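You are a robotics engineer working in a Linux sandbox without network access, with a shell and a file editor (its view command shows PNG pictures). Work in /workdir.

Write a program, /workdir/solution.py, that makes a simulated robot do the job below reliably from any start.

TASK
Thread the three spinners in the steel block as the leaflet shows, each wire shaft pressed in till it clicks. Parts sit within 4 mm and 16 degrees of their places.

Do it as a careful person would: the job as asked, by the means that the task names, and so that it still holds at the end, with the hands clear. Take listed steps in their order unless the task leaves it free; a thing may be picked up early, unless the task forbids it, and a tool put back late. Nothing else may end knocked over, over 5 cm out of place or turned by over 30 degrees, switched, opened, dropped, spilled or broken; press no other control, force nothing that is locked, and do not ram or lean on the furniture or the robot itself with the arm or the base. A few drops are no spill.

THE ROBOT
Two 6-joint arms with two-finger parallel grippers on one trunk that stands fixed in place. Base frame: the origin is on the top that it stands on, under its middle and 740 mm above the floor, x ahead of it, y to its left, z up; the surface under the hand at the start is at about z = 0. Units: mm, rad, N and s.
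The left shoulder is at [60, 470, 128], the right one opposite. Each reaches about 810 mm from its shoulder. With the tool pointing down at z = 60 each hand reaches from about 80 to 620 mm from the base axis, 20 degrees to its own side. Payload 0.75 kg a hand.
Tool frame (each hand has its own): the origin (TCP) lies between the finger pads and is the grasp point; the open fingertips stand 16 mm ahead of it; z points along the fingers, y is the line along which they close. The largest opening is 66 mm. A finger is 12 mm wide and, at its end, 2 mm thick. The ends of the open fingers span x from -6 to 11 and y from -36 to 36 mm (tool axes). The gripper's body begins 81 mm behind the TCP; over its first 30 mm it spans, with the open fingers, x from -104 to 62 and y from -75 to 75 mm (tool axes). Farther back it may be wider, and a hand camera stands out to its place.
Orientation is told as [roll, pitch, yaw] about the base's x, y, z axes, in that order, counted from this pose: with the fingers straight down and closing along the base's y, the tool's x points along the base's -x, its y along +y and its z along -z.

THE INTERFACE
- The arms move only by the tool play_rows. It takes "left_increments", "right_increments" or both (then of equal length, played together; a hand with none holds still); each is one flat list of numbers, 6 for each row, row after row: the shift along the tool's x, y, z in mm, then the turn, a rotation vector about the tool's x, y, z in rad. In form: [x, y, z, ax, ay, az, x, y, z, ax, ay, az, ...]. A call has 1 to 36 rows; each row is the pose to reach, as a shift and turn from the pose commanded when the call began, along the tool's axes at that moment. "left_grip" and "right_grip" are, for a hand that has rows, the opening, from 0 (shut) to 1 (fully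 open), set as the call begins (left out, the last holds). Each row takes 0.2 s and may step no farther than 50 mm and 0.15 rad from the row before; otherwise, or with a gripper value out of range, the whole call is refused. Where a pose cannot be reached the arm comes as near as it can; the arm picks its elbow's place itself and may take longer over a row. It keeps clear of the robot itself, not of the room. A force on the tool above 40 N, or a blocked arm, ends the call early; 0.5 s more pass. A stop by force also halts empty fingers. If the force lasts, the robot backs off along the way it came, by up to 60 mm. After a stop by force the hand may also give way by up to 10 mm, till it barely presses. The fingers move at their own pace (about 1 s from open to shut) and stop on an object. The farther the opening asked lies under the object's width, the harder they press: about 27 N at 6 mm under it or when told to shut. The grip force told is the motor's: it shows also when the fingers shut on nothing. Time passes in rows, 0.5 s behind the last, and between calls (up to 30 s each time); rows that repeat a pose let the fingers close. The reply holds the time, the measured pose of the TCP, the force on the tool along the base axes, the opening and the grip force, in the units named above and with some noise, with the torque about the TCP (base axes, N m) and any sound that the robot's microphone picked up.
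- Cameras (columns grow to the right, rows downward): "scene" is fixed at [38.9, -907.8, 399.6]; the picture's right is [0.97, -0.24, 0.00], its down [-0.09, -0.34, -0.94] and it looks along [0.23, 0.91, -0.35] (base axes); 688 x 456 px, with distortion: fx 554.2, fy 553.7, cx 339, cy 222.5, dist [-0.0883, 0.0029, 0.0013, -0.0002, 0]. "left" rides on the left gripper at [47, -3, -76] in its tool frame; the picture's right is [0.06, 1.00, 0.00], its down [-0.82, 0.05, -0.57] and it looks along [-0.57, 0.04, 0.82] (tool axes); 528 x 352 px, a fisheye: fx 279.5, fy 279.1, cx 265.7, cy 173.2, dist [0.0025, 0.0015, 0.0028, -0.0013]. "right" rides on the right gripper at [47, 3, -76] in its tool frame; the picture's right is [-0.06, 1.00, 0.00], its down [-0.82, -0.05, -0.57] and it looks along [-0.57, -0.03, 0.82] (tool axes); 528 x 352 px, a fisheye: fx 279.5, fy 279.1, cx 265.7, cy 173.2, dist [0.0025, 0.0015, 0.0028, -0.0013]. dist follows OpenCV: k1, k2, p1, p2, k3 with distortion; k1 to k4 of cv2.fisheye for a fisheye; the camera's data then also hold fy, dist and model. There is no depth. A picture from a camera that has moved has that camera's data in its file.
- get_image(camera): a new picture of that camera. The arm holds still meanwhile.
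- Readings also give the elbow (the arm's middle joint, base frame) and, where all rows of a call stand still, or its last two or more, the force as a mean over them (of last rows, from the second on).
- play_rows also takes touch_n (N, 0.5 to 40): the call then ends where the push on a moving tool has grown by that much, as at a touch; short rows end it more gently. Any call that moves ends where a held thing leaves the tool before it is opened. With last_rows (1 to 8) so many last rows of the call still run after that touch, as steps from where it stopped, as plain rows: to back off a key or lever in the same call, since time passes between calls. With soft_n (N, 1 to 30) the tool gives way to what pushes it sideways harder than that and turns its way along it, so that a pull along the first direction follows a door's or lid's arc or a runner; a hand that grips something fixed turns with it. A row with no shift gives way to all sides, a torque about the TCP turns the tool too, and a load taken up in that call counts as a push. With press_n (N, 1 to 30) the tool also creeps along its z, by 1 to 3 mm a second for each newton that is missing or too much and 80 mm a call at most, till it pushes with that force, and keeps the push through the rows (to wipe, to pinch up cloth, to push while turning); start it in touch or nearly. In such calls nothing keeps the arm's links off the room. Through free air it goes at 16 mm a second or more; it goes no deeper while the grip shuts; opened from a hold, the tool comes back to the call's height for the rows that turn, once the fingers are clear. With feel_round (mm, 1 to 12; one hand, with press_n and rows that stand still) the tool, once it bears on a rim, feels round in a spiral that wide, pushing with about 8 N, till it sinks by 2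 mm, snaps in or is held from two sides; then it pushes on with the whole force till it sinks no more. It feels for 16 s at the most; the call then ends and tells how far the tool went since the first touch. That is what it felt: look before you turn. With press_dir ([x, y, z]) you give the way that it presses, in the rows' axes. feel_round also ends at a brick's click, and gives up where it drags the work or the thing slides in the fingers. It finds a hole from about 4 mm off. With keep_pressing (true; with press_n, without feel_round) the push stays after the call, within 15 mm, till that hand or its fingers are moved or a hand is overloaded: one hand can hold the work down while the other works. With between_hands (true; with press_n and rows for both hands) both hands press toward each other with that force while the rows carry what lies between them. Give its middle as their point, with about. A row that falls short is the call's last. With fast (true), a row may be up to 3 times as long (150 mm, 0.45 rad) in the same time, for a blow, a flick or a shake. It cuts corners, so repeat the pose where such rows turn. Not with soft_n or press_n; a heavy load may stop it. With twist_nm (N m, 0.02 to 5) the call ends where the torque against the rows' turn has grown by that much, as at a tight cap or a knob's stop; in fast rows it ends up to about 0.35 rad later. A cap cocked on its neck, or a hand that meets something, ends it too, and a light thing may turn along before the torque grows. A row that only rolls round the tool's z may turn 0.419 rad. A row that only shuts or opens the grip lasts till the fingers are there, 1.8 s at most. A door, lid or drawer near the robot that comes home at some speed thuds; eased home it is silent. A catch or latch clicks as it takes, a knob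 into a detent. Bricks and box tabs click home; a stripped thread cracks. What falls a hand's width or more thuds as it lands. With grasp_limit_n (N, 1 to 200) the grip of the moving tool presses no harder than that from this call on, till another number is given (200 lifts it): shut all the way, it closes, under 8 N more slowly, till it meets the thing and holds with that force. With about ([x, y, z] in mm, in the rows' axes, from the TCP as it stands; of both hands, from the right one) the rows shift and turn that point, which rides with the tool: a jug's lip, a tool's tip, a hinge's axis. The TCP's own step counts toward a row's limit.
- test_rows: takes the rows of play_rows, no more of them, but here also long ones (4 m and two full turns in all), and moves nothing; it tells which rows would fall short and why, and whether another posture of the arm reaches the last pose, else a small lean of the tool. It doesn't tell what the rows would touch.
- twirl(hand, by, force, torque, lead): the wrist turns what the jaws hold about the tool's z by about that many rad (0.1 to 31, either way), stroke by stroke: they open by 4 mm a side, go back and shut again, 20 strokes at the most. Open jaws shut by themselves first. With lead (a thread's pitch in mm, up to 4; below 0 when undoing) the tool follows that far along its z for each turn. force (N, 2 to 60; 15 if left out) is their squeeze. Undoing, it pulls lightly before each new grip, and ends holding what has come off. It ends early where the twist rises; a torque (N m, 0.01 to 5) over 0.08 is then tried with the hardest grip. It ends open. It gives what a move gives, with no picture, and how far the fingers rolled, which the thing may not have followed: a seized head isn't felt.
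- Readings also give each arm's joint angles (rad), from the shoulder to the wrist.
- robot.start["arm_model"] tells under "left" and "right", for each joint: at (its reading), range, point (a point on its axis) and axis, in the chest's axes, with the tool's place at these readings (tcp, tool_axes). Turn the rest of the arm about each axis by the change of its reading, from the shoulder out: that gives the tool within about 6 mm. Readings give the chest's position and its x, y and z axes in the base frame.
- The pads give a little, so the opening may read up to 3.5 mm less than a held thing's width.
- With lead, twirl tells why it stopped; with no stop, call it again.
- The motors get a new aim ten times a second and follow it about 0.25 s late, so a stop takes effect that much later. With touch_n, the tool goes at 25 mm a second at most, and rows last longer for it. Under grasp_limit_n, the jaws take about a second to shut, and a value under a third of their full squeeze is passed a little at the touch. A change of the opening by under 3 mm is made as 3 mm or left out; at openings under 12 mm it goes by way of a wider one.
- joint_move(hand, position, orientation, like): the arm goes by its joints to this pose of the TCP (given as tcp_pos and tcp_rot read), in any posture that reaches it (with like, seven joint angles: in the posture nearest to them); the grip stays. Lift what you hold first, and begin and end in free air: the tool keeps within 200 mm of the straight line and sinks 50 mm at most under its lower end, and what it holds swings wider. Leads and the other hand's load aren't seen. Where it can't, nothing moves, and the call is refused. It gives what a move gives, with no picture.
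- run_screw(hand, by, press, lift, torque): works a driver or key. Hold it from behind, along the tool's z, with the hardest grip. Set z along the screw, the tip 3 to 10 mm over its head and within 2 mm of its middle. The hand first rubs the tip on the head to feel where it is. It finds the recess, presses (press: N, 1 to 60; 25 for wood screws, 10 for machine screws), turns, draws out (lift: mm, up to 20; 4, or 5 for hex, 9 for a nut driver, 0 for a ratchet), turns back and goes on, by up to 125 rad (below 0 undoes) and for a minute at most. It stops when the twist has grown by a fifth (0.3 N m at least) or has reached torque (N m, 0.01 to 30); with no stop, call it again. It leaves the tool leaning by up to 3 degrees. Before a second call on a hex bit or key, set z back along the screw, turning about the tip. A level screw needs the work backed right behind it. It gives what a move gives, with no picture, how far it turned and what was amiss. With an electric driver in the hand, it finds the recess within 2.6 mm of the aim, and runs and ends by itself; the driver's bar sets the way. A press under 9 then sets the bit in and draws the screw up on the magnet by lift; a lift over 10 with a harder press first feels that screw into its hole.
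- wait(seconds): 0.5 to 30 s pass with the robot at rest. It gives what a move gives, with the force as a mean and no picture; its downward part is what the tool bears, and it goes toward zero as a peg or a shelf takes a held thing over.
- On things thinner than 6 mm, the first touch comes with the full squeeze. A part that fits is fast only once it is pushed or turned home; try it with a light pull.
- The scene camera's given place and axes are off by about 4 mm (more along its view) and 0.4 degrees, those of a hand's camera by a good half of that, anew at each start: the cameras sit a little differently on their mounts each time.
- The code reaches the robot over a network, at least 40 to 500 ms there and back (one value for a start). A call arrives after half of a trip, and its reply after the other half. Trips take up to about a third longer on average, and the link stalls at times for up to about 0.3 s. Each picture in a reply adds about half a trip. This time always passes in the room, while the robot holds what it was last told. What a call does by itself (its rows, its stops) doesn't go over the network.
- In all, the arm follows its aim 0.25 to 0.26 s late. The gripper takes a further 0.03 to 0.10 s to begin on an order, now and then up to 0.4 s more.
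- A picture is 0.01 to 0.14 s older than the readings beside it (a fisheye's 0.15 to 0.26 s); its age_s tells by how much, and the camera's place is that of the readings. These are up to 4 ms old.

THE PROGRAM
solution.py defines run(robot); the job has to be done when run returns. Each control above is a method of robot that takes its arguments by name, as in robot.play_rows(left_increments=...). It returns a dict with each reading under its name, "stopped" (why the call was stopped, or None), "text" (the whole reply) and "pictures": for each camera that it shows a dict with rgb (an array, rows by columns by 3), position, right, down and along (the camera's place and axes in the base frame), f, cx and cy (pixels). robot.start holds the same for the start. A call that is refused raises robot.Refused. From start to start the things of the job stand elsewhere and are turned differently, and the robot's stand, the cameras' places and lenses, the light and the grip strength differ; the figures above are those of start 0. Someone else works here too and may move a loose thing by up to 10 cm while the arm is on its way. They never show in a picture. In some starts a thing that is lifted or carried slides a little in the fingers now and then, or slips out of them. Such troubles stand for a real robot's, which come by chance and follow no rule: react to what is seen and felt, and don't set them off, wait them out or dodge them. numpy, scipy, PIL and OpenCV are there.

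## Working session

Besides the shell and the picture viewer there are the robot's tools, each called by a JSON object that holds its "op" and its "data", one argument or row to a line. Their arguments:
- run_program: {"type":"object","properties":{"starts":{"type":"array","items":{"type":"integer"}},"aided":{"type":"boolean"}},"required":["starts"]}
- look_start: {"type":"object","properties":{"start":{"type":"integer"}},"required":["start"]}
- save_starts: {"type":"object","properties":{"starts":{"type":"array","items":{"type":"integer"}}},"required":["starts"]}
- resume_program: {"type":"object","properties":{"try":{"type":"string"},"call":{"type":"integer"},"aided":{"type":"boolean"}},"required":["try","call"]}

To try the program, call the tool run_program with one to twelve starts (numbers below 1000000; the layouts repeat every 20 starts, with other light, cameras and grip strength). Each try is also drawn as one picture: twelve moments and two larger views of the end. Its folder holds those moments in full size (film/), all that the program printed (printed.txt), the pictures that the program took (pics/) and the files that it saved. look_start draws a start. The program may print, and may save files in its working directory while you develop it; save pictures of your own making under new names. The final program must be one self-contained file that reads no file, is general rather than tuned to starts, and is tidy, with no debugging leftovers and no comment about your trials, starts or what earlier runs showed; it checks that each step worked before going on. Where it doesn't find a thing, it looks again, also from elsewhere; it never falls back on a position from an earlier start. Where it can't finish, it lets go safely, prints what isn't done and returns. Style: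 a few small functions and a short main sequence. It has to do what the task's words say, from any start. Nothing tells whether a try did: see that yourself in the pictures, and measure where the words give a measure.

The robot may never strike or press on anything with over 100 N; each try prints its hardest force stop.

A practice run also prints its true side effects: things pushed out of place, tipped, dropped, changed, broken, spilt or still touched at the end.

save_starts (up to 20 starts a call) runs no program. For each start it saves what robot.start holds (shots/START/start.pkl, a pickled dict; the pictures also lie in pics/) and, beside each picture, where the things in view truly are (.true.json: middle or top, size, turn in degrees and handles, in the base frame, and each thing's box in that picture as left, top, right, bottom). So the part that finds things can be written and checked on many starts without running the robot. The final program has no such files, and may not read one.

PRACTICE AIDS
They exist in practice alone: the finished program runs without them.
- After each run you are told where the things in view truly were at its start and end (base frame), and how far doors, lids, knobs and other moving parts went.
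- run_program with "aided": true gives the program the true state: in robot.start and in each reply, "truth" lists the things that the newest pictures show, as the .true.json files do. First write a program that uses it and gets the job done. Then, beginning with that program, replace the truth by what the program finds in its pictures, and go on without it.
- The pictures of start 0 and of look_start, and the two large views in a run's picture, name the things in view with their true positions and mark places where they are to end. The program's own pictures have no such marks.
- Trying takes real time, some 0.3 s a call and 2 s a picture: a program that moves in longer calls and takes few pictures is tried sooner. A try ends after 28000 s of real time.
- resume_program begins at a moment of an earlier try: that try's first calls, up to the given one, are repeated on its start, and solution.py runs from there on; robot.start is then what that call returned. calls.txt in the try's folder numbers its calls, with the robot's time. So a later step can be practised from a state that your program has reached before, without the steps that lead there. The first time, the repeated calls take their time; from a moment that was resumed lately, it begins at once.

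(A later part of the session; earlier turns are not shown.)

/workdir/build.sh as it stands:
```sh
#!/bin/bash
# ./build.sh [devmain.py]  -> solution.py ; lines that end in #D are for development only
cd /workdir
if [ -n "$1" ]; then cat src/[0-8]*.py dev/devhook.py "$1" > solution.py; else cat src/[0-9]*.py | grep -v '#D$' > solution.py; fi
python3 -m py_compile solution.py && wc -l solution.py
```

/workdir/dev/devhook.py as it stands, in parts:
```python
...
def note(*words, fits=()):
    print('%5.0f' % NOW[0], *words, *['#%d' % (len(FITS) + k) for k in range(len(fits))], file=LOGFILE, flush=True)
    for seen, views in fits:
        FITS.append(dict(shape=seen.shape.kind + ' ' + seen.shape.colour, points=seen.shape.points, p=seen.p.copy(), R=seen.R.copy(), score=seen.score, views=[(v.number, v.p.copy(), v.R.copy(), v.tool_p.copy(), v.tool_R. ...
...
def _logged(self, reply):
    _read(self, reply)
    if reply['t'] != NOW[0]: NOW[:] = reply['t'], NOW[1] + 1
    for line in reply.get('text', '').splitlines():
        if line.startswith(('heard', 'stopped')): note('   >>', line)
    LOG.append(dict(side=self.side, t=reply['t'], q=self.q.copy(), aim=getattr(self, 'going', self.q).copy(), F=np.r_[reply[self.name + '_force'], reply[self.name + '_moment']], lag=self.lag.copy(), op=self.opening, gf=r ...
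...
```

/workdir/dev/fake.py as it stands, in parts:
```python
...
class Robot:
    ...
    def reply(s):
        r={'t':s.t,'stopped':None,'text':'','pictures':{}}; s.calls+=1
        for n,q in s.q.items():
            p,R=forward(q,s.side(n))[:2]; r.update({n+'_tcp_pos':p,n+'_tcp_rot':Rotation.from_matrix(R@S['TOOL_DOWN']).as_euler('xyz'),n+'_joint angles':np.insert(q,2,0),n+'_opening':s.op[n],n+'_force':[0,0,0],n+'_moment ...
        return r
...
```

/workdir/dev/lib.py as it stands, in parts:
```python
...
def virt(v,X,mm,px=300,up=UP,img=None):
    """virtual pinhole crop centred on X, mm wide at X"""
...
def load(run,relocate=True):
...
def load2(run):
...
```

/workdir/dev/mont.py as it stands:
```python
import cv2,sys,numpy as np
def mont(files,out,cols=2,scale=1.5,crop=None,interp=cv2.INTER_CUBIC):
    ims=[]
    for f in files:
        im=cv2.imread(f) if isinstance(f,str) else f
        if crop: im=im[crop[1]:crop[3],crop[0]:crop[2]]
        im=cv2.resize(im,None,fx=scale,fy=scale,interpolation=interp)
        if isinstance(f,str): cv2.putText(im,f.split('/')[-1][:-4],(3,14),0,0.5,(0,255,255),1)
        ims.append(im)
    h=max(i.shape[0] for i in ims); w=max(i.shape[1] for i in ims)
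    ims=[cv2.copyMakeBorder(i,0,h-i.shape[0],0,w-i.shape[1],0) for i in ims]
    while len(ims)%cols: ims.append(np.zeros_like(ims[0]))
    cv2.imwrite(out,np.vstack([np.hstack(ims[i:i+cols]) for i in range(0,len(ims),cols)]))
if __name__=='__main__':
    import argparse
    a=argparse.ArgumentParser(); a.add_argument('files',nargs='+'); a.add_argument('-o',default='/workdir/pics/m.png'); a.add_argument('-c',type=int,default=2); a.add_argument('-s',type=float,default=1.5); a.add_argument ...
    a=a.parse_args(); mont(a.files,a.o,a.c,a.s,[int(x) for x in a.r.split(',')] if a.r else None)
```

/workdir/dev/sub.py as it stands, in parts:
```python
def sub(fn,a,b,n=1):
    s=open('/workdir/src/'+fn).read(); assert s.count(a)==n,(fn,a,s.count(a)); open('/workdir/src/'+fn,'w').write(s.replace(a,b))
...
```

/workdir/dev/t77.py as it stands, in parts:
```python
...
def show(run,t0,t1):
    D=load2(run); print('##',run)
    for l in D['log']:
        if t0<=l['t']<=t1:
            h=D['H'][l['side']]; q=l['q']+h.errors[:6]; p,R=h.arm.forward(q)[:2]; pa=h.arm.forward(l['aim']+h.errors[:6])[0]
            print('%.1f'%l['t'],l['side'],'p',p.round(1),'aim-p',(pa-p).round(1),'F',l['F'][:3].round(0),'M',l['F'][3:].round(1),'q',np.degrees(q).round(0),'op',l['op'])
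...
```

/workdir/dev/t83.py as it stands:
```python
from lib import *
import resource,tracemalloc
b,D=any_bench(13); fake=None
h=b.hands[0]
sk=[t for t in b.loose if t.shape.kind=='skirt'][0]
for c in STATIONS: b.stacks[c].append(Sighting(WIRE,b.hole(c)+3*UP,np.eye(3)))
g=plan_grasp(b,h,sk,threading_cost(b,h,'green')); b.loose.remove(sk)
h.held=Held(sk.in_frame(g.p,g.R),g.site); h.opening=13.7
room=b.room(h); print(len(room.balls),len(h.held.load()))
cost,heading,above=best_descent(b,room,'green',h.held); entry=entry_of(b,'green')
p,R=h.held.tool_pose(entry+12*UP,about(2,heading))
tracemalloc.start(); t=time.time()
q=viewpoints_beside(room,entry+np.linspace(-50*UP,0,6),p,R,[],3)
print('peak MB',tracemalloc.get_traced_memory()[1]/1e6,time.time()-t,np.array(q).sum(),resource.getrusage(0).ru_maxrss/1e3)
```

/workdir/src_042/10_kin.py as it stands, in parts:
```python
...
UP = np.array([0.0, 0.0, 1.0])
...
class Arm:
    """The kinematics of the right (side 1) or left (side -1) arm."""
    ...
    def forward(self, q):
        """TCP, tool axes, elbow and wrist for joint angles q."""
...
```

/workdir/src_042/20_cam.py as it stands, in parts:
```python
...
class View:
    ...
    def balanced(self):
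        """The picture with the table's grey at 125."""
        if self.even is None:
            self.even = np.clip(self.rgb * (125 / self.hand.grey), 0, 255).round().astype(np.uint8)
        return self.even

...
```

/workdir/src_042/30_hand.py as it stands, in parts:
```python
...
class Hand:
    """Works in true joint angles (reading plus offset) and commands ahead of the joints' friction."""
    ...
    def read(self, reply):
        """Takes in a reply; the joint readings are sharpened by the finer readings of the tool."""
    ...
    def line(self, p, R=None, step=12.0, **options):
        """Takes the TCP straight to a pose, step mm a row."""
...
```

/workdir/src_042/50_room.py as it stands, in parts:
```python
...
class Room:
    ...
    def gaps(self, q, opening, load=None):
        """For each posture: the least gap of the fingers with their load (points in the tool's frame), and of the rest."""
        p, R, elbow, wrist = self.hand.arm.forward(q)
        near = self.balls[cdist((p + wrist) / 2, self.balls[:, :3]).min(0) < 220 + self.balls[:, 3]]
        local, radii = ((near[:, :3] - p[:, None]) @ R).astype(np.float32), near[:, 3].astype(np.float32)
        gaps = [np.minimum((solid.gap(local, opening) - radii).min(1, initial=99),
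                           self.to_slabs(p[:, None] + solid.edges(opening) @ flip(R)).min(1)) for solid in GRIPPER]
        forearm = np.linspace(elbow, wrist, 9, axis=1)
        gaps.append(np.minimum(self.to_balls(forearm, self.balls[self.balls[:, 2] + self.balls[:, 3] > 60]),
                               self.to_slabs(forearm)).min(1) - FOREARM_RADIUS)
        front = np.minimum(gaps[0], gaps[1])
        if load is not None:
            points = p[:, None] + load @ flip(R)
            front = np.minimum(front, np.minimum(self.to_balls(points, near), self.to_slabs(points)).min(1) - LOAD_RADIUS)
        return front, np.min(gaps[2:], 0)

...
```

```bash
cd /workdir/dev; cat > t85.py <<'E'
from lib import *
ims=[]
for run in ('042_start170','042_start166','042_start174'):
    D=load2(run); seen=set()
    for k,f in enumerate(D['fits']):
        if f['shape'].startswith('bead') and f['word'].strip().startswith('held') and len(f['views'])==3 and f['shape'] not in seen:
            seen.add(f['shape']); s,vs=D['fitted'](k)
            for v in vs[:2]:
                im,_=virt(v,s.middle,24,150,img=v.balanced(),up=-UP); ims.append(im)
mont(ims,'/workdir/pics/show.png',10,1)
E
python3 t85.py; grep -n "white bead" ../runs/042_start169/log.txt | tail -32 | cut -c1-150
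```

```text
214: 1320   sharpen white bead score 0.35 match 0.63 moved [ 0.1 -0.7 -2.5] turned 1.5 tilt 0.0 low 20.0 #54
215: 1328   sharpen white bead score 0.31 match 0.61 moved [ 0.4 -0.5 -2.6] turned 1.5 tilt 0.0 low 19.9 #55
216: 1328   replanned right white bead at [ 237.2 -328.6   19.9] tilt 0 cost 0.5 w13 op26 lean 20 slant 20 pad [-0.0 10.5]
313: 1703 !!!!! the white bead does not go in ['attempt', 'put_on', 'search']
317: 1932  plan right white bead at [420.1 -30.7 172.0] tilt 0 cost 1.3 w13 op26 lean 70 slant 70 pad [ 0.0 10.5]
318: 1944   sharpen white bead score 0.15 match 0.23 moved [ 0.0 -4.3 -0.2] turned 0.4 tilt 0.0 low 171.8 #83
319: 1951   sharpen white bead score 0.14 match 0.17 moved [-2.4 -5.9 -2.0] turned 0.4 tilt 0.0 low 170.1 #84
320: 1959   sharpen white bead score 0.14 match 0.17 moved [ 5.5  5.5 -2.5] turned 0.4 tilt 0.0 low 169.5 #85
321: 1959 !!!!! the white bead is not where it was ['attempt', 'fetch', 'pick_up', 'look_and_plan']
324: 2177  plan right white bead at [ 232.8 -375.4   22.1] tilt 2 cost 0.3 w13 op26 lean 20 slant 18 pad [-0.0  8.0]
325: 2188   sharpen white bead score 0.57 match 0.78 moved [-0.0  0.7 -2.0] turned 2.1 tilt 0.0 low 20.1 #88
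326: 2188   replanned right white bead at [ 232.9 -374.5   20.1] tilt 0 cost 0.5 w13 op26 lean 20 slant 20 pad [ 0.0 10.5]
432: 2586 !!!!! the white bead does not go in ['attempt', 'put_on', 'search']
436: 2826  plan right white bead at [ 237.1 -118.7    4.4] tilt 1 cost 2.8 w13 op26 lean 30 slant 29 pad [ 0.0 12.5]
437: 2845   sharpen white bead score 0.32 match 0.36 moved [1.3 0.1 7.7] turned 0.6 tilt 0.0 low 12.1 #116
438: 2857   sharpen white bead score 0.22 match 0.52 moved [-11.2   4.2 -10.0] turned 57.1 tilt 0.0 low -5.5 #117
439: 2868   sharpen white bead score 0.25 match 0.57 moved [-10.5   3.7  -9.4] turned 0.6 tilt 0.0 low -4.9 #118
440: 2868   replanned right white bead at [ 226.5 -114.9   -4.9] tilt 0 cost 7.3 w13 op26 lean 20 slant 20 pad [ 5.0 12.5]
441: 2882   sharpen white bead score 0.31 match 0.43 moved [ 0.8  5.8 -8.1] turned 0.0 tilt 0.0 low -13.1 #119
442: 2882 !!!!! the white bead is not where it was ['attempt', 'fetch', 'pick_up', 'look_and_plan']
445: 3104  plan right white bead at [ 228.2 -117.2    2.3] tilt 0 cost 0.8 w13 op26 lean 20 slant 20 pad [ 5.0 12.5]
446: 3118   sharpen white bead score 0.60 match 0.77 moved [ 0.3  1.1 -2.0] turned 0.3 tilt 0.0 low 0.3 #122
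447: 3118   replanned right white bead at [ 228.6 -116.1    0.3] tilt 0 cost 1.7 w13 op26 lean 20 slant 20 pad [ 5.0 12.5]
532: 3451 !!!!! the white bead does not go in ['attempt', 'put_on', 'search']
536: 3660  plan right white bead at [140.7 -99.7   0.7] tilt 0 cost 2.4 w13 op26 lean 20 slant 20 pad [ 2.5 12.5]
537: 3674   sharpen white bead score 0.37 match 0.84 moved [-0.1  1.6 -1.1] turned 0.1 tilt 0.0 low -0.4 #146
538: 3674   replanned right white bead at [140.6 -98.2  -0.4] tilt 0 cost 3.5 w13 op26 lean 20 slant 20 pad [ 2.5 12.5]
592: 3899 !!!!! the white bead does not go in ['attempt', 'put_on', 'search']
596: 4106  plan right white bead at [ 239.6 -127.5    3.2] tilt 0 cost 0.5 w13 op26 lean 20 slant 20 pad [ 5.0 10.5]
597: 4117   sharpen white bead score 0.56 match 0.77 moved [ 0.9  1.1 -2.6] turned 0.1 tilt 0.0 low 0.6 #164
598: 4117   replanned right white bead at [ 240.5 -126.4    0.6] tilt 0 cost 1.4 w13 op26 lean 20 slant 20 pad [ 5.0 12.5]
728: 4647 !!!!! the white bead does not go in ['attempt', 'put_on', 'search']
```

View /workdir/pics/show.png

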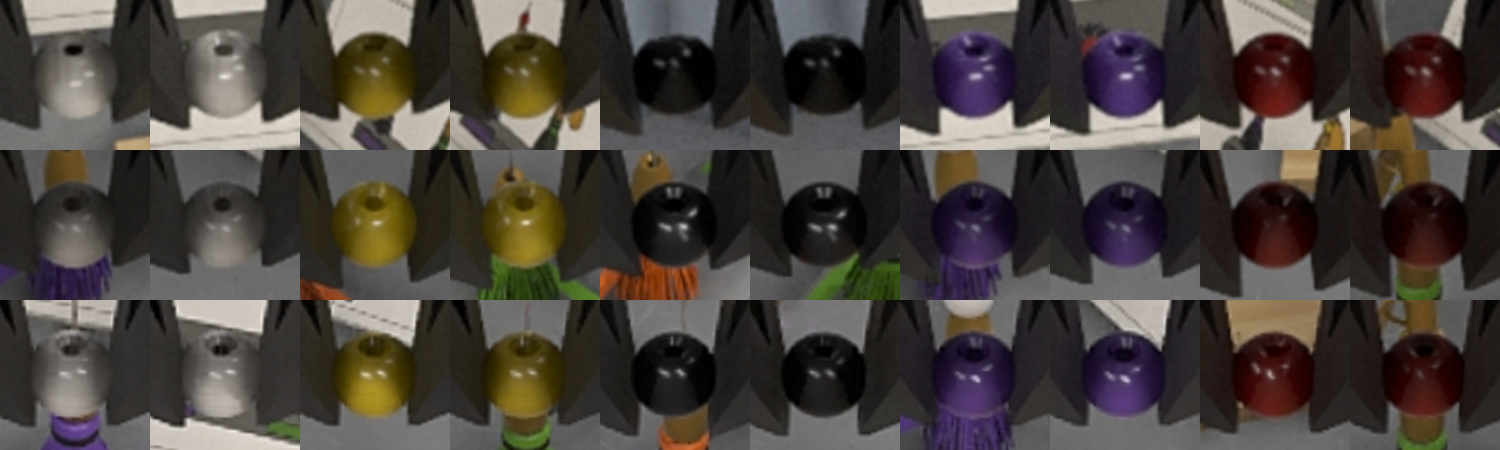

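```bash
cd /workdir; for r in 032_start13 032_start6 034_start130 041_start140 042_start168; do echo "## $r"; grep -B5 '!!!!!.*left the' runs/$r/log.txt | grep -v ">>\|loose" | cut -c1-250 | sed 's/; the commanded pose is now the measured one//'; done
```

```text
## 032_start13
 1967   sharpen gold blade score 0.54 match 0.61 moved [-0.0 -1.0  1.0] turned 0.9 tilt 58.2 low 1.0 #112
 1967   replanned right gold blade at [294.2 -93.0  16.0] tilt 58 cost 9.9 w8 op21 lean 60 slant 27 pad [10.0 14.5]
 1986   shut 7.3 off [ 0.1 -0.9  0.8] [ 0.1  0.2 -0.1]
 1986   in hand y 0.9 #113
 1989 !!!!! stopped in row 7 (right hand): the held thing left the tool ['attempt', 'fetch', 'pick_up', 'line', 'follow', 'send']
## 032_start6
  792   sharpen brass weight score 0.34 match 0.40 moved [0.3 0.5 1.3] turned 1.4 tilt 93.1 low 1.4 #47
  792   replanned left brass weight at [437.6 319.6   8.8] tilt 93 cost 1.7 w14 op27 lean 90 slant 3 pad [ 2.5 10.5]
  804   shut 12.7 off [ 0.9  0.4 -1.0] [-0.0  0.2 -0.0]
  804   in hand y -0.4 #48
  806 !!!!! stopped in row 6 (left hand): the held thing left the tool ['attempt', 'fetch', 'pick_up', 'line', 'follow', 'send']
## 034_start130
 1574  shift right gold blade at [ 408.8 -330.0    3.5] tilt 65 cost 12.3 w32 op45 lean -100 slant 35 pad [-3.0 14.5]
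 1583   sharpen gold blade score 0.50 match 0.64 moved [ 0.5 -0.0  0.7] turned 1.8 tilt 63.7 low 1.0 #100
 1583   replanned right gold blade at [ 409.1 -329.9    4.5] tilt 64 cost 10.3 w32 op45 lean -100 slant 36 pad [-3.0 14.5]
 1596   shut 24.1 off [ 1.4 -0.6 -3.0] [-0.1 -0.5  0.1]
 1596   in hand y 0.6 #101
 1598 !!!!! the gold blade has left the fingers ['attempt', 'fetch', 'pick_up', 'sight_held']
--
 2100   sharpen gold blade score 0.54 match 0.62 moved [0.6 0.0 0.3] turned 1.2 tilt 64.0 low 0.9 #105
 2100   replanned right gold blade at [ 417.9 -318.5    4.4] tilt 64 cost 11.0 w32 op45 lean -90 slant 26 pad [-3.0 14.5]
 2112   shut 31.0 off [0.3 0.2 0.2] [ 0.0 -0.0  0.1]
 2112   in hand y -0.2 #106
 2114 !!!!! stopped in row 4 (right hand): the held thing left the tool ['attempt', 'fetch', 'pick_up', 'lift_clear', 'line', 'follow', 'send']
## 041_start140
 1244   sharpen brass weight score 0.42 match 0.47 moved [ 1.1  3.0 -0.5] turned 1.4 tilt 91.1 low 1.3 #58
 1244   replanned left brass weight at [432.2 417.2   8.2] tilt 91 cost 1.5 w14 op27 lean 70 slant 21 pad [ 2.5 12.5]
 1255   shut 12.7 off [ 1.1  0.8 -0.0] [-0.3  0.1  0.1]
 1255   in hand y -0.8 #59
 1257 !!!!! stopped in row 7 (left hand): the held thing left the tool ['attempt', 'fetch', 'pick_up', 'lift_clear', 'line', 'follow', 'send']
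## 042_start168
  538   sharpen green skirt score 0.50 match 0.62 moved [0.7 0.6 0.3] turned 1.7 tilt 1.5 low 15.3 #25
  538   replanned left green skirt at [277.5 161.2  13.4] tilt 1 cost 0.5 w15 op28 lean 40 slant 41 pad [2.5 8.0]
  551   shut 14.5 off [-0.7 -0.0  0.6] [ 0.1 -0.2 -0.1]
  551   in hand y 0.1 #26
  554 !!!!! stopped in row 9 (left hand): the held thing left the tool ['attempt', 'fetch', 'pick_up', 'lift_clear', 'line', 'follow', 'send', 'play']
--
 1941   in hand y 0.4 #95
 1944   held score 0.28 match 0.51 moved [-0.2 -0.0  0.4] turned [ 0.3  0.0 -0.6] y -0.03 lean 80 op 7.3 #96
 1944   descent cost 5.1 heading 102 above 5
 1956 !!!!! stopped in row 9 (right hand): the held thing left the tool ['attempt', 'put_on', 'search', 'take_aim', 'pictures_from', 'travel', 'swing', 'follow', 'send', 'play']
```

```bash
cd /workdir; for r in 042_start168 042_start171; do echo "## $r"; grep -B3 '!!!!!.*holds the hand' runs/$r/log.txt | cut -c1-200; done; cat dev/t77.py; cat dev/t76.py
```

```text
## 042_start168
 3036  plan right red bead at [ 209.4 -275.2   20.2] tilt 0 cost 0.3 w13 op26 lean 10 slant 10 pad [0.0 8.0]
 3046   sharpen red bead score 0.65 match 0.68 moved [-0.8 -1.4  0.5] turned 0.2 tilt 0.0 low 20.6 #146
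 3046   replanned right red bead at [ 208.6 -276.5   20.6] tilt 0 cost 0.3 w13 op26 lean 10 slant 10 pad [2.5 8.0]
 3070 !!!!! something holds the hand back ['attempt', 'fetch', 'pick_up', 'close_on', 'home_in']
## 042_start171
  134  plan left steel wire at [401.6 312.8  33.7] tilt 1 cost 1.9 w8 op20 lean 45 slant 44 pad [ 8.0 16.0]
  163   sharpen steel wire score 0.17 match 0.58 moved [ 0.9 -0.3  0.0] turned 0.6 tilt 0.0 low 30.7 #0
  163   replanned left steel wire at [402.3 312.4  33.7] tilt 0 cost 2.0 w8 op20 lean 45 slant 45 pad [ 8.0 16.0]
  205 !!!!! something holds the hand back ['attempt', 'fetch', 'pick_up', 'close_on', 'home_in']
--
 2130  plan right gold blade at [ 247.4 -419.9    2.0] tilt 49 cost 4.9 w8 op21 lean 20 slant 29 pad [ 2.5 14.5]
 2147   sharpen gold blade score 0.58 match 0.67 moved [ 0.2 -1.3 -0.6] turned 0.7 tilt 49.7 low -1.8 #100
 2147   replanned right gold blade at [ 247.5 -421.2    1.2] tilt 50 cost 4.9 w8 op21 lean 20 slant 30 pad [ 2.5 14.5]
 2179 !!!!! something holds the hand back ['attempt', 'fetch', 'pick_up', 'close_on', 'home_in']
from lib import *
def show(run,t0,t1):
    D=load2(run); print('##',run)
    for l in D['log']:
        if t0<=l['t']<=t1:
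            h=D['H'][l['side']]; q=l['q']+h.errors[:6]; p,R=h.arm.forward(q)[:2]; pa=h.arm.forward(l['aim']+h.errors[:6])[0]
            print('%.1f'%l['t'],l['side'],'p',p.round(1),'aim-p',(pa-p).round(1),'F',l['F'][:3].round(0),'M',l['F'][3:].round(1),'q',np.degrees(q).round(0),'op',l['op'])
np.set_printoptions(precision=1,suppress=True,linewidth=220)
for a in sys.argv[1:]:
    r,t0,t1=a.split(':'); show(r,float(t0),float(t1))
from lib import *
D=load2(sys.argv[1])
last={}
for n in sorted(D['truth']):
    T=D['truth'][n]
    if not T: continue
    if n==0: print(T[0])
    for t in T:
        name=t.get('name') or t.get('what') or t.get('kind')
        if any(w in str(name) for w in sys.argv[2:]):
            c=np.array(t.get('centre',t.get('top',[0,0,0])),float)
            key=str(name)
            last.setdefault(key,[])
            if not any(np.linalg.norm(c-o)<0.8 for o in last[key][-6:]):
                last[key].append(c); print(n,'t%.0f'%D['shots'][n]['t'],name,c,t.get('turn',t.get('turned')))
```

```bash
cd /workdir/dev; python3 t77.py 042_start168:3046:3071 042_start171:180:206 042_start171:2155:2180 | cut -c1-190
```

```text
## 042_start168
3049.4 1 p [ 208.9 -285.1   65.9] aim-p [-2.8  7.6 -2.5] F [10.  8. -1.] M [-0.2  0.3  0. ] q [ 50. -20. 144.   2.  46. -12.] op 26.2
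3051.7 1 p [ 210.1 -283.8   54. ] aim-p [-4.7  5.  -8.7] F [ 1. -0.  7.] M [-0.2  0.3  0. ] q [ 50. -18. 145.   2.  44. -12.] op 26.2
3054.0 1 p [ 211.  -284.1   45.4] aim-p [-5.   6.2 -7.9] F [ 0. -1.  7.] M [-0.2  0.2  0.1] q [ 50. -16. 145.   2.  41. -12.] op 26.2
3056.1 1 p [ 210.7 -282.6   41.3] aim-p [-3.9  6.  -8.2] F [ 0. -3.  7.] M [-0.2  0.3  0. ] q [ 50. -15. 145.   2.  40. -11.] op 26.2
3058.1 1 p [ 210.6 -280.8   37.4] aim-p [-4.7  5.8 -8.1] F [ 1. -2.  7.] M [-0.3  0.2  0.1] q [ 50. -14. 146.   2.  39. -11.] op 26.2
3060.0 1 p [ 212.8 -277.4   45.2] aim-p [-0.5 10.5  1.8] F [ 1. -1. -9.] M [-0.2  0.1  0.1] q [ 50. -15. 145.   2.  40. -11.] op 26.2
3062.0 1 p [ 211.4 -282.2   37.7] aim-p [-4.7  6.2 -8.6] F [ 2. -1.  8.] M [-0.2  0.3  0. ] q [ 50. -15. 146.   2.  39. -12.] op 26.2
3064.1 1 p [ 212.5 -281.5   40.4] aim-p [-2.  10.  -2.4] F [-5. -5. -3.] M [ 0.2 -0.3  0. ] q [ 50. -15. 145.   2.  40. -11.] op 26.2
3066.2 1 p [ 210.9 -281.    38.1] aim-p [-4.6  6.7 -8.3] F [ 1.  0.  8.] M [-0.3  0.2  0.1] q [ 50. -14. 146.   2.  39. -11.] op 26.2
3068.0 1 p [ 212.4 -280.7   39.6] aim-p [-1.3 10.  -1.8] F [-1. -4. -6.] M [ 0.2 -0.1 -0.1] q [ 50. -14. 145.   2.  40. -11.] op 26.2
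3070.1 1 p [ 211.6 -279.8   38.3] aim-p [-5.4  5.3 -8.7] F [ 0. -1.  7.] M [-0.3  0.2  0.1] q [ 50. -14. 145.   2.  39. -11.] op 26.2
## 042_start171
181.4 -1 p [ 422.4  300.4  136.2] aim-p [-16.3  22.7 -91.6] F [14. -3.  0.] M [-0.1  0.3 -0. ] q [  12.   30.   75.   29.  108. -133.] op 20.7
186.3 -1 p [ 420.3  298.1  133.3] aim-p [-16.8  23.6 -91.4] F [13. -3.  0.] M [-0.1  0.2 -0.1] q [  12.   30.   75.   30.  108. -133.] op 20.7
190.9 -1 p [ 422.2  299.7  138.3] aim-p [-16.2  23.3 -93.6] F [11. -2.  1.] M [-0.1  0.2 -0.1] q [  12.   30.   74.   30.  108. -133.] op 20.7
195.7 -1 p [ 420.7  298.8  133.9] aim-p [-17.3  22.9 -92. ] F [ 9. -2.  0.] M [-0.1  0.3 -0. ] q [  12.   30.   76.   30.  108. -133.] op 20.7
200.3 -1 p [ 422.6  300.3  138. ] aim-p [-16.6  22.8 -93.4] F [ 7. -2.  1.] M [-0.1  0.2 -0.1] q [  12.   30.   75.   29.  108. -133.] op 20.7
205.3 -1 p [ 420.4  298.5  134.2] aim-p [-16.9  23.2 -92.3] F [14. -3.  1.] M [-0.1  0.3 -0. ] q [  12.   30.   76.   30.  107. -133.] op 20.7
## 042_start171
2155.7 1 p [ 246.2 -449.1   41.9] aim-p [ 2.4 -1.1  2.8] F [ 9. -5. -3.] M [ 0.3  0.2  0. ] q [-23. -14. 150.  33.  58.  50.] op 20.0
2158.1 1 p [ 246.  -444.8   31.7] aim-p [ 0.7  0.7 -0.7] F [ 1. -3.  6.] M [ 0.2  0.2  0.2] q [-22. -11. 151.  34.  56.  49.] op 20.0
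2159.8 1 p [ 246.8 -443.8   30. ] aim-p [-0.   4.2 -6.1] F [ 1. -3.  8.] M [ 0.2  0.2  0.2] q [-22. -11. 151.  35.  56.  49.] op 20.0
2161.3 1 p [ 245.5 -443.4   29.8] aim-p [ -0.5   8.6 -12.6] F [ 4. -4.  5.] M [ 0.2  0.2  0.2] q [-22. -11. 151.  35.  56.  49.] op 20.0
2163.2 1 p [ 243.7 -443.3   31. ] aim-p [ -0.8  11.4 -19.4] F [ 1. -3.  6.] M [ 0.2  0.2  0.1] q [-22. -11. 151.  34.  56.  48.] op 20.0
2165.7 1 p [ 241.2 -444.4   33.2] aim-p [ -1.2  11.6 -19.2] F [ 1. -2.  5.] M [ 0.2  0.2  0.2] q [-23. -12. 151.  34.  57.  49.] op 20.0
2168.4 1 p [ 240.3 -443.2   30.4] aim-p [ -0.5  12.3 -19.8] F [ 1. -3.  7.] M [ 0.2  0.2  0.2] q [-22. -11. 151.  34.  57.  48.] op 20.0
2170.9 1 p [ 239.4 -444.9   33.2] aim-p [  0.5  12.1 -19.2] F [-0. -2.  6.] M [ 0.2  0.2  0.2] q [-23. -12. 151.  34.  58.  48.] op 20.0
2173.6 1 p [ 239.9 -442.9   30.3] aim-p [ -0.   12.  -19.7] F [-1. -3.  6.] M [ 0.1  0.2  0.2] q [-22. -11. 151.  34.  57.  48.] op 20.0
2176.1 1 p [ 238.9 -444.4   32.9] aim-p [  1.   11.6 -18.9] F [-4. -2.  3.] M [ 0.2  0.2  0.2] q [-23. -12. 151.  34.  58.  48.] op 20.0
2178.8 1 p [ 240.1 -442.9   30.2] aim-p [ -0.2  12.  -19.7] F [ 2. -3.  7.] M [ 0.2  0.2  0.2] q [-22. -11. 151.  34.  57.  49.] op 20.0
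```

```bash
cd /workdir/dev; python3 t77.py 042_start171:163:182 | cut -c1-190; grep -rhi "short" ../runs/0*/printed.txt | cut -c1-400 | sort | uniq -c | sort -rn | head -8; sed -n 1,121p ../src/10_kin.py | sed -n '55,121p'
```

```text
## 042_start171
164.7 -1 p [ 436.1  282.1  225.5] aim-p [ -12.9   42.4 -150.3] F [-6.  2. -2.] M [ 0.2  0.2 -0.2] q [  14.   32.   55.   34.  122. -117.] op 20.7
165.7 -1 p [ 436.6  281.2  227. ] aim-p [ -22.2   46.4 -173.3] F [-14.   4.  -6.] M [ 0.1 -0.1  0. ] q [  14.   32.   54.   34.  122. -117.] op 20.7
166.8 -1 p [ 437.5  280.2  229.4] aim-p [ -28.2   44.6 -181.3] F [-15.   5.  -6.] M [ 0.  -0.3  0.1] q [  14.   32.   54.   34.  122. -116.] op 20.7
167.8 -1 p [ 437.9  278.3  230.9] aim-p [-13.2  24.4 -95.7] F [-1.  2.  1.] M [ 0.1  0.2 -0.2] q [  14.   32.   53.   35.  122. -115.] op 20.7
172.4 -1 p [ 423.   300.   135.2] aim-p [-16.9  23.  -90.5] F [15. -3.  1.] M [-0.   0.3 -0.1] q [  12.   31.   74.   29.  108. -133.] op 20.7
177.0 -1 p [ 420.9  298.4  132.5] aim-p [-17.4  23.3 -90.6] F [14. -3.  0.] M [-0.1  0.3 -0. ] q [  12.   30.   75.   30.  108. -134.] op 20.7
181.4 -1 p [ 422.4  300.4  136.2] aim-p [-16.3  22.7 -91.6] F [14. -3.  0.] M [-0.1  0.3 -0. ] q [  12.   30.   75.   29.  108. -133.] op 20.7

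def short_of(value, wanted, scale):
    """A cost for falling short of what is wanted."""
    return (np.maximum(wanted - value, 0) / scale) ** 2


def grid(*values):
    """All combinations of these values, a row each."""
    return np.stack(np.meshgrid(*values, indexing='ij'), -1).reshape(-1, len(values)).astype(float)


def tool_axes(heading, lean=0.0):
    """The tool with its camera facing that heading, the fingers leaning forward from straight down."""
    return about(2, heading) @ about(1, -np.asarray(lean)) @ TOOL_DOWN


JOINT_LOW = np.array([-3.054, -1.815, 0.25, -3.054, 0.18, -3.054])
JOINT_HIGH = np.array([3.054, 1.221, 3.106, 3.054, 2.199, 3.054])
UPPER_ARM, FOREARM, WRIST = np.array([60.0, 0.0, 300.0]), 300.0, 199.8


class Arm:
    """The kinematics of the right (side 1) or left (side -1) arm."""

    def __init__(self, side):
        self.side, self.shoulder, self.axes = side, np.array([60.0, -470.0 * side, 128.0]), np.eye(3)

    def forward(self, q):
        """TCP, tool axes, elbow and wrist for joint angles q."""
        upper = self.axes @ about(2, self.side * q[..., 0]) @ about(1, q[..., 1])
        fore = upper @ about(1, q[..., 2])
        R = fore @ about(2, self.side * q[..., 3]) @ about(1, q[..., 4]) @ about(2, self.side * q[..., 5])
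        elbow = self.shoulder + upper @ UPPER_ARM
        wrist = elbow + FOREARM * fore[..., 2]
        return wrist + WRIST * R[..., 2], R, elbow, wrist

    def inverse(self, p, R):
        """Joint angles for a tool pose, with the wrist bent the way it is at the start; NaN out of reach."""
        w = (p - WRIST * R[..., 2] - self.shoulder) @ self.axes
        out, dist, upper = np.hypot(w[..., 0], w[..., 1]), np.linalg.norm(w, axis=-1), np.linalg.norm(UPPER_ARM)
        cosine = (dist ** 2 + upper ** 2 - FOREARM ** 2) / (2 * dist * upper)
        waist = np.arctan2(w[..., 1], w[..., 0])
        rise = np.arctan2(out, w[..., 2]) - np.arccos(np.where(abs(cosine) < 1, cosine, np.nan))
        lift = rise - np.arctan2(UPPER_ARM[0], UPPER_ARM[2])
        fore = np.arctan2(out - upper * np.sin(rise), w[..., 2] - upper * np.cos(rise))
        M = flip(self.axes @ about(2, waist) @ about(1, fore)) @ R
        return np.stack([self.side * waist, lift, fore - lift, self.side * np.arctan2(M[..., 1, 2], M[..., 0, 2]),
                         np.arccos(np.clip(M[..., 2, 2], -1, 1)), self.side * np.arctan2(M[..., 2, 1], -M[..., 2, 0])], -1)

    def jacobian(self, q):
        """The TCP's shift and the tool's turn for each joint's turn."""
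        p, R = self.forward(q + 1e-6 * np.vstack([np.zeros(6), np.eye(6)]))[:2]
        return np.hstack([p[1:] - p[0], rotvec(R[1:] @ R[0].T)]).T / 1e-6

    def allows(self, q, margin=0.1):
        """Inside the joints' ranges, off the dead points, and the upper arm not leaning back to the wall on the left."""
        back = -UPPER_ARM[2] * np.sin(q[..., 1])
        sideways = (back + 25) * np.sin(q[..., 0]) + 45 * np.cos(q[..., 0])
        return (np.all((q > JOINT_LOW + margin) & (q < JOINT_HIGH - margin), -1) & (back < 200)
                & ((self.side > 0) | (sideways < 114 - 60 * margin)))

    def strain(self, q):
        """Zero in postures that move precisely; it grows near full stretch, a straight wrist and the joints' ends."""
        to_ends = np.minimum(q - JOINT_LOW, JOINT_HIGH - q).min(-1)
        return short_of(q[..., 2], 1.0, 0.28) + short_of(q[..., 4], 0.5, 0.25) + short_of(to_ends, 0.3, 0.2)
```

```bash
cd /workdir/dev; cat > t86.py <<'E'
from lib import *
np.set_printoptions(precision=0,suppress=True,linewidth=220)
D=load2('042_start168')
for l in D['log']:
    if 3046<=l['t']<=3071: print('%.1f'%l['t'],'aim-q',(l['aim']-l['q'])*1e3,'lag',l['lag'][0]*1e3,l['lag'][1]*1e3)
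E
python3 t86.py
```

```text
3049.4 aim-q [ 35.   5.   9.  -8. -41.  38.] lag [  3. -20. -12.  -2. -16.   5.] [ 9. 18.  9.  8. -7. 11.]
3051.7 aim-q [ 34.  30.  10.  -9. -37.  40.] lag [  3. -16. -12.  -5. -16.   5.] [ 9. 18.  9.  6. -7. 13.]
3054.0 aim-q [ 38.  31.   6.  -9. -35.  46.] lag [  3. -16. -12.  -6. -16.   5.] [ 9. 18. 10.  6. -7. 13.]
3056.1 aim-q [ 27.  32.   7.   3. -40.  28.] lag [  3. -16. -13.  -7. -16.   5.] [ 9. 18.  7.  5. -7. 13.]
3058.1 aim-q [ 27.  31.   8.   8. -39.  23.] lag [  3. -16. -13.  -4. -16.   5.] [ 9. 18.  7.  6. -7. 13.]
3060.0 aim-q [ 27.   5.  -7.   4. -30.  25.] lag [  3. -16. -13.  -4. -16.   5.] [ 9. 18.  7.  7. -7. 13.]
3062.0 aim-q [ 35.  38.   2.  -7. -33.  37.] lag [  3. -16. -11.  -4. -16.   5.] [ 9. 18.  8.  7. -7. 13.]
3064.1 aim-q [ 32.  23.  -9.   1. -26.  30.] lag [  3. -16. -13.  -5. -16.   5.] [ 9. 18.  4.  7. -7. 13.]
3066.2 aim-q [ 31.  34.   6.   4. -40.  28.] lag [  3. -16. -11.  -3. -16.   5.] [ 9. 18.  5.  7. -7. 13.]
3068.0 aim-q [ 30.  19.  -7.   1. -30.  28.] lag [  3. -16. -11.  -4. -16.   5.] [ 9. 18.  5.  7. -7. 13.]
3070.1 aim-q [ 30.  29.  11.   3. -42.  28.] lag [  3. -16. -10.  -3. -16.   5.] [ 9. 18.  6.  7. -7. 13.]
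```

```bash
cd /workdir; grep -rh "commanded" runs/*/printed.txt runs/*/log.txt | sed 's/[0-9.]\+/N/g' | cut -c1-260 | sort | uniq -c | sort -rn | head -12; cd dev; cat > t86.py <<'E'
from lib import *
np.set_printoptions(precision=0,suppress=True,linewidth=220)
for run in sorted(glob.glob('/workdir/runs/04[12]_start*/D.pkl')):
    D=pickle.load(open(run,'rb'))
    for side in (-1,1):
        L=[l for l in D['log'] if l['side']==side]
        e=np.array([l['aim']-l['q'] for l in L])*1e3
        bad=(abs(e-[0,-15,-5,0,0,0])>[20,45,35,30,25,25]).any(1)
        k=0
        while k<len(L):
            if bad[k]:
                j=k
                while j<len(L) and bad[j]: j+=1
                if j-k>=8: print(run.split('/')[3],side,'t %.0f..%.0f n=%d'%(L[k]['t'],L[j-1]['t'],j-k),'e',e[k],e[j-1],'q',np.degrees(L[k]['q']))
                k=j
            else: k+=1
E
python3 t86.py | cut -c1-220 | head -50
```

```text
      5 Trouble: stopped in row N (right hand): the force on the tool passed its limit at N N (the readings are from after the stop); the commanded pose is now the measured one
      5 Trouble: stopped in row N (left hand): the held thing left the tool; the commanded pose is now the measured one
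      5  N    >> stopped in row N (right hand): the force on the tool passed its limit at N N (the readings are from after the stop); the commanded pose is now the measured one
      3 Trouble: stopped in row N (right hand): the held thing left the tool; the commanded pose is now the measured one
      3 Trouble: stopped in row N (left hand): the force on the tool passed its limit at N N (the readings are from after the stop); the commanded pose is now the measured one
      3  N !!!!! stopped in row N (right hand): the force on the tool passed its limit at N N (the readings are from after the stop); the commanded pose is now the measured one ['attempt', 'put_on', 'search', 'enter', 'is_caught', 'line', 'follow', 'send']
      3  N    >> stopped in row N (right hand): the held thing left the tool; the commanded pose is now the measured one
      3   N    >> stopped in row N (left hand): the held thing left the tool; the commanded pose is now the measured one
      3   N    >> stopped in row N (left hand): the force on the tool passed its limit at N N (the readings are from after the stop); the commanded pose is now the measured one
      2 <run_path>NStopped: stopped in row N (right hand): the force on the tool passed its limit at N N (the readings are from after the stop); the commanded pose is now the measured one
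      2 <run_path>NStopped: stopped in row N (left hand): the force on the tool passed its limit at N N (the readings are from after the stop); the commanded pose is now the measured one
      2 <run_path>NStopped: stopped in row N (left hand): the arm was blocked; the commanded pose is now the measured one
041_start152 -1 t 1070..2110 n=177 e [  6.  26.  30.   9. -49.   3.] [  8. -19.  42.   3. -31.  15.] q [  21.  -13.  147.    7.   67. -159.]
041_start152 -1 t 2132..2483 n=114 e [  3.  11.  -1.   6. -27.   1.] [  1. -15.  40.   3. -29.   6.] q [ 81.  45.  61.  -1.  77. -18.]
042_start168 1 t 2676..2728 n=18 e [ 16.  11.   5.  -9. -27.  20.] [ 16.  39. -20. -10. -12.  39.] q [ 48.  31.  72.  19.  29. -22.]
042_start168 1 t 2906..3079 n=18 e [ 30. -22.  24.  -4. -14.  34.] [ 21.  12.   3.  -1. -13.  19.] q [ 17. -28. 105.   2. 102.  18.]
042_start171 -1 t 161..210 n=17 e [  -8.  119.  233.  -64. -268. -333.] [-37. -12.  96.  -9.  13. -91.] q [  13.   31.   56.   32.  125. -115.]
042_start171 1 t 2160..2188 n=12 e [ 18.  20.  13.  23. -32.  -5.] [ 53. -25.  49.   4. -73.  37.] q [-21. -11. 151.  36.  56.  47.]
```

```bash
cd /workdir/dev; cat > t87.py <<'E'
from lib import *
np.set_printoptions(precision=0,suppress=True,linewidth=220)
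for a in sys.argv[1:]:
    r,side,t0,t1=a.split(':'); D=pickle.load(open(f'/workdir/runs/{r}/D.pkl','rb')); print('##',r); A=Arm(int(side))
    for l in D['log']:
        if l['side']==int(side) and float(t0)<=l['t']<=float(t1): print('%.1f'%l['t'],'aim',np.degrees(l['aim']),'e',(l['aim']-l['q'])*1e3,'p',A.forward(l['q'])[0],'F',l['F'][:3])
E
python3 t87.py 042_start171:-1:140:165 042_start171:1:2140:2162 041_start152:-1:1055:1076 042_start168:1:2660:2680 | cut -c1-200; grep -rh -i "row" ../runs/00[1-9]*/printed.txt ../runs/01*/printed.txt | grep -vi "stopped in" | cut -c1-300 | sed 's/[0-9.]\+/N/g' | sort | uniq -c | sort -rn | head
```

```text
## 042_start171
155.5 aim [ 19. -27. 106.  -0. 101.  20.] e [-5. -8. -3.  3. -4. -7.] p [ 259.  400.  281.] F [ 2.  1.  0.]
161.3 aim [  13.   38.   69.   28.  110. -134.] e [  -8.  119.  233.  -64. -268. -333.] p [ 428.  293.  224.] F [-18.   3.  -5.]
162.9 aim [   7.   36.   76.   24.  108. -141.] e [-109.   84.  373. -143. -312. -468.] p [ 429.  293.  226.] F [-18.   4.  -7.]
164.7 aim [   9.   34.   81.   25.  105. -142.] e [ -85.   41.  460. -121. -369. -484.] p [ 429.  292.  226.] F [-6.  2. -2.]
## 042_start171
2143.4 aim [-17.  -5. 141.  36.  57.  54.] e [ 0.  4. -4. -1. -2.  7.] p [ 294. -439.   44.] F [ 2. -0.  7.]
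2147.1 aim [-44.  -1. 146.  37.  77.  26.] e [-3.  4. -1.  0.  7.  2.] p [ 235. -475.   59.] F [ 4. -0.  3.]
2155.7 aim [-23. -15. 150.  34.  59.  49.] e [ -1. -15.  -2.   1.  -2.   1.] p [ 247. -445.   44.] F [ 9. -5. -3.]
2158.1 aim [-22. -11. 151.  36.  57.  47.] e [ 3.  5. -0.  4. -4.  2.] p [ 247. -440.   34.] F [ 1. -3.  6.]
2159.8 aim [-20. -10. 152.  37.  54.  47.] e [ 18.  20.  13.  23. -32.  -5.] p [ 248. -439.   33.] F [ 1. -3.  8.]
2161.3 aim [-19.  -8. 152.  38.  53.  46.] e [ 39.  43.  26.  47. -65. -17.] p [ 246. -439.   32.] F [ 4. -4.  5.]
## 041_start152
1056.9 aim [  19.  -14.  142.    6.   73. -160.] e [ -6.   7.   7.   2.  -7. -13.] p [ 200.  400.   68.] F [ 1.  2.  7.]
1060.0 aim [  14.  -43.  154.   -2.   70. -162.] e [ -7. -14.   7.  -1.  -7.  -8.] p [ 178.  448.   84.] F [10. -4.  3.]
1063.7 aim [  20.  -15.  144.    7.   71. -159.] e [ 1.  7. -8.  3. -4. -4.] p [ 186.  401.   57.] F [-9.  5. -2.]
1065.7 aim [  21.  -14.  146.    7.   69. -159.] e [-1.  8.  6.  5. -7. -8.] p [ 183.  400.   49.] F [ 3.  0.  8.]
1067.7 aim [  21.  -13.  147.    7.   67. -160.] e [  2.  10.   7.   5. -10.  -2.] p [ 181.  400.   43.] F [ 1.  1.  8.]
1069.0 aim [  21.  -13.  148.    7.   65. -159.] e [  3.  15.  16.   6. -23.   3.] p [ 180.  400.   41.] F [ 2.  1.  8.]
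1070.4 aim [  21.  -12.  149.    8.   64. -159.] e [  6.  26.  30.   9. -49.   3.] p [ 180.  400.   40.] F [ 2.  1.  8.]
1072.4 aim [  21.  -13.  148.    7.   65. -160.] e [  3.  12.  19.   7. -39.   0.] p [ 178.  400.   41.] F [ 2. -3. -0.]
1075.0 aim [  21.  -20.  144.    6.   75. -158.] e [ 12.  -2.  16.   2. -39.  18.] p [ 181.  402.   81.] F [  1.  -1. -12.]
## 042_start168
2660.2 aim [55. 30. 65.  4. 43. -4.] e [ -3.   5.  -9.  -3. -15.  12.] p [ 407.   55.  174.] F [-12. -14.  -6.]
2661.9 aim [56. 30. 66.  3. 43. -3.] e [  8.   5.   5.  -7. -15.  12.] p [ 406.   55.  173.] F [ 6.  7.  6.]
2664.4 aim [56. 31. 70.  4. 39. -3.] e [  9.  15.   5.   0. -13.  12.] p [ 406.   55.  156.] F [ 3.  5.  6.]
2667.4 aim [56. 31. 70.  3. 39. -3.] e [ 8. 16. -3. -9. -3. 15.] p [ 406.   55.  152.] F [ 3.  6.  7.]
2669.2 aim [56. 30. 70.  3. 38. -3.] e [  9.  -3.  -3.  -6. -18.  13.] p [ 406.   53.  149.] F [ 2.  4.  3.]
2672.6 aim [56. 28. 61.  3. 49. -2.] e [ 11. -31. -17.  -3.  -7.  12.] p [ 406.   53.  200.] F [ 1.  0. -8.]
2676.2 aim [ 49.  32.  72.  19.  27. -21.] e [ 16.  11.   5.  -9. -27.  20.] p [ 467.   37.  156.] F [ 1.  2.  6.]
2679.9 aim [ 54.  19.  84.  10.  25. -11.] e [ 18. -34.  12. -21. -29.  32.] p [ 408.   27.  181.] F [13. 15. -0.]
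      2 {'stopped': None, 'text': 'every row is in reach', 'every row is in reach': '', 'pictures': {}}
      2 Refused: row N steps farther than a row can; nothing moved
      2     r = sNrobotNplay_rows(**a, **kw); sNqc=npNarray(qs[-N]); sNtake(r)
```

```bash
cd /workdir/dev; cat sub.py; cat pts.py; cat m10.py | head -30; python3 - <<'E'
from sub import *
sub('50_room.py','''and of the rest."""
        p, R, elbow, wrist = self.hand.arm.forward(q)
''','''and of the rest."""
        if len(q) > 40:
            return np.hstack([self.gaps(part, opening, load) for part in np.array_split(q, len(q) // 40 + 1)])
        p, R, elbow, wrist = self.hand.arm.forward(q)
''')
E
export OPENBLAS_NUM_THREADS=1; python3 t83.py; python3 pts.py 042_start171 | head -4; grep -rh -A25 "^t: " ../runs/00*/printed.txt | head -30
```

```text
def sub(fn,a,b,n=1):
    s=open('/workdir/src/'+fn).read(); assert s.count(a)==n,(fn,a,s.count(a)); open('/workdir/src/'+fn,'w').write(s.replace(a,b))
def fun(fn,name,text):
    """replace a top-level function"""
    import re
    s=open('/workdir/src/'+fn).read(); m=re.search(r'^def %s\(.*?(?=^\n\n\S|\Z)'%name,s,re.S|re.M); assert m,name
    open('/workdir/src/'+fn,'w').write(s[:m.start()]+text.lstrip('\n')+s[m.end():])
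"""pts.py run: checkpoints and their call numbers; also sets dev/resume.txt"""
import sys,pickle
run=sys.argv[1]; open('/workdir/dev/resume.txt','w').write(run)
calls=[(int(l.split()[0]),float(l.split()[1])) for l in open(f'/workdir/runs/{run}/calls.txt') if l[0].isdigit()]
for S in pickle.load(open(f'/workdir/runs/{run}/D.pkl','rb'))['points']:
    print('t%.0f:n%d:call%d'%(S['t'],sum(map(len,S['stacks'].values())),min(calls,key=lambda c:abs(c[1]-S['t']))[0]),end='  ')

def run(robot):
    bench = Bench((Hand(robot, 'left'), Hand(robot, 'right')))
    try:
        if not resumed(robot, bench): get_ready(bench)
        checkpoint(bench)
        thing = max([t for t in bench.loose if t.shape is WEIGHT], key=lambda t: t.p[2])
        coaxial = lambda held: 30 * (held.axis[2] > -0.99)
        grasp = best_grasp(bench, [thing], lambda h: coaxial)
        grasp = look_and_plan(bench, grasp, coaxial); hand = grasp.hand
        hand.held = close_on(bench, grasp)
        p, R = hand.pose; room = bench.room(hand, but=thing)
        for rise in (6, 9, 12, 15, 18, 21):
            q = hand.arm.inverse(p + rise * UP, R); hand.line(p + rise * UP, R, step=2, learn=False)
            arc = np.c_[np.tile(q[:5], (45, 1)), np.linspace(-2.9, 2.9, 45)]
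            fine = room.room_at(arc, 14) > 4; k = abs(arc[:, 5] - q[5]).argmin()
            lo, hi = k - fine[:k][::-1].cumprod().sum(), k + fine[k + 1:].cumprod().sum()
            for _ in range(2): hand.follow(np.vstack([arc[k:hi], arc[hi:lo:-1], arc[lo:k + 1]]), learn=False)
            truth = robot.get_image(camera='scene')['truth']
            note('   at', rise, lo, k, hi, hand.pose[0] - p, hand.opening, [(t['name'][-6:], t['centre'], t.get('tilt'), t.get('turn')) for t in truth if 'centre' in t and t['centre'][1] > 100 and t['centre'][1] < 240])
        hand.line(p + 35 * UP, R, step=4)
    except Exception: note(traceback.format_exc()); print(traceback.format_exc()[-600:])
    finally: dump(bench)
2208 61
peak MB 56.353028 0.4201493263244629 16.325437859404587 185.728
t134:n0:call62  t480:n1:call202  t663:n2:call283  t831:n3:call353  t1041:n4:call426  t1231:n5:call492  t1352:n6:call533  t1452:n7:call571  t1633:n8:call644  t1742:n9:call684  t1853:n10:call727  t2021:n11:call798  t2130:n12:call843  t2501:n13:call965  t2501:n13:call965  t2614:n14:call1010  t2809:n15:call1077  t2809:n15:call1077  t2930:n16:call1122  t3031:n17:call1160  t3031:n17:call1160  t3147:n18:call1205  t3249:n19:call1248  t3265:n19:call1253  t3281:n19:call1258  t: 1.8
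left_tcp_pos: [331.7, 122.2, 219.0]
left_tcp_rot: [0.005, 0.009, -0.004]
left_force: [1.1, -1.2, 2.1]
left_moment: [0.23, 0.09, 0.01]
left_opening: 65.9
left_gripper_force: 0.0
left_joint angles: [0.906, 0.295, 0.0, 1.206, 0.005, 1.651, 0.902]
left_elbow: [149.0, 357.0, 398.1]
right_tcp_pos: [252.6, -297.9, 199.1]
right_tcp_rot: [-0.004, 0.011, -0.002]
right_force: [8.7, 7.9, 5.6]
right_moment: [-0.28, 0.17, -0.03]
right_opening: 65.9
right_gripper_force: 0.1
right_joint angles: [0.726, -0.319, 0.0, 2.0, 0.005, 1.473, 0.726]
right_elbow: [32.0, -495.2, 432.0]
right joints allow a turn about the tool's z of: [2.269, -3.665]
chest position: [-0.1, -0.0, 128.1]
chest axes: [[1.0, 0.0, 0.0], [0.0, 1.0, 0.0], [0.0, 0.0, 1.0]] dict_keys(['stopped', 'text', 't', 'left_tcp_pos', 'left_tcp_rot', 'left_force', 'left_moment', 'left_opening', 'left_gripper_force', 'left_joint angles', 'left_elbow', 'right_tcp_pos', 'right_tcp_rot', 'right_force', 'right_moment', 'right_opening', 'right_gripper_force', 'right_joint angles', 'right_elbow', "right joints allow a turn about the tool's z of", 'chest position', 'chest axes', 'truth', 'pictures']) [] (array([ 2.6,  2.1, -0.9]), array([-0.23,  0.63, -0.11])) 0.6508224010467529
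taken 1.322357177734375
(array([-4. ,  0.3,  3.3]), array([ 0.49, -0.4 , -0.  ]))
(array([-4.5, -1.3,  0.6]), array([ 0.75, -0.  , -0.16]))
(array([ 1.9,  4.9, -4.5]), array([1.18, 1.23, 0.18]))
(array([-2.2,  3.6,  4.5]), array([-0.11,  0.71,  0.12]))
(array([-2.4,  0.7,  4.8]), array([-0.61, -0.53,  0.06]))
--
t: 0.9
left_tcp_pos: [301.2, 102.3, 234.5]
left_tcp_rot: [0.01, 0.005, 0.004]
```

```bash
cd /workdir; python3 - <<'E'
s=open('dev/devhook.py').read()
s=s.replace("        if line.startswith(('heard', 'stopped')): note('   >>', line)","        if line.strip() and not line.startswith(('t:', 'left_', 'right_', 'chest', 'left joints allow', 'right joints allow', 'truth')): note('   >>', line[:400])")
open('dev/devhook.py','w').write(s)
E
cat > dev/m11.py <<'E'

_r2 = Hand.read
T0 = []
def _r3(self, reply):
    _r2(self, reply); T0.append(reply['t'])
    if hasattr(self, 'going'): note('    e', (self.going - self.q) * 1e3, {k: str(v)[:80] for k, v in reply.items() if not k.startswith(('left', 'right', 'chest', 'text', 'truth', 'pictures', 't'))})
    if reply['t'] > T0[0] + 45: raise ZeroDivisionError
Hand.read = _r3
E
./build.sh dev/m11.py; cd dev; python3 pts.py 042_start171 >/dev/null
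```

```text
2234 solution.py
```

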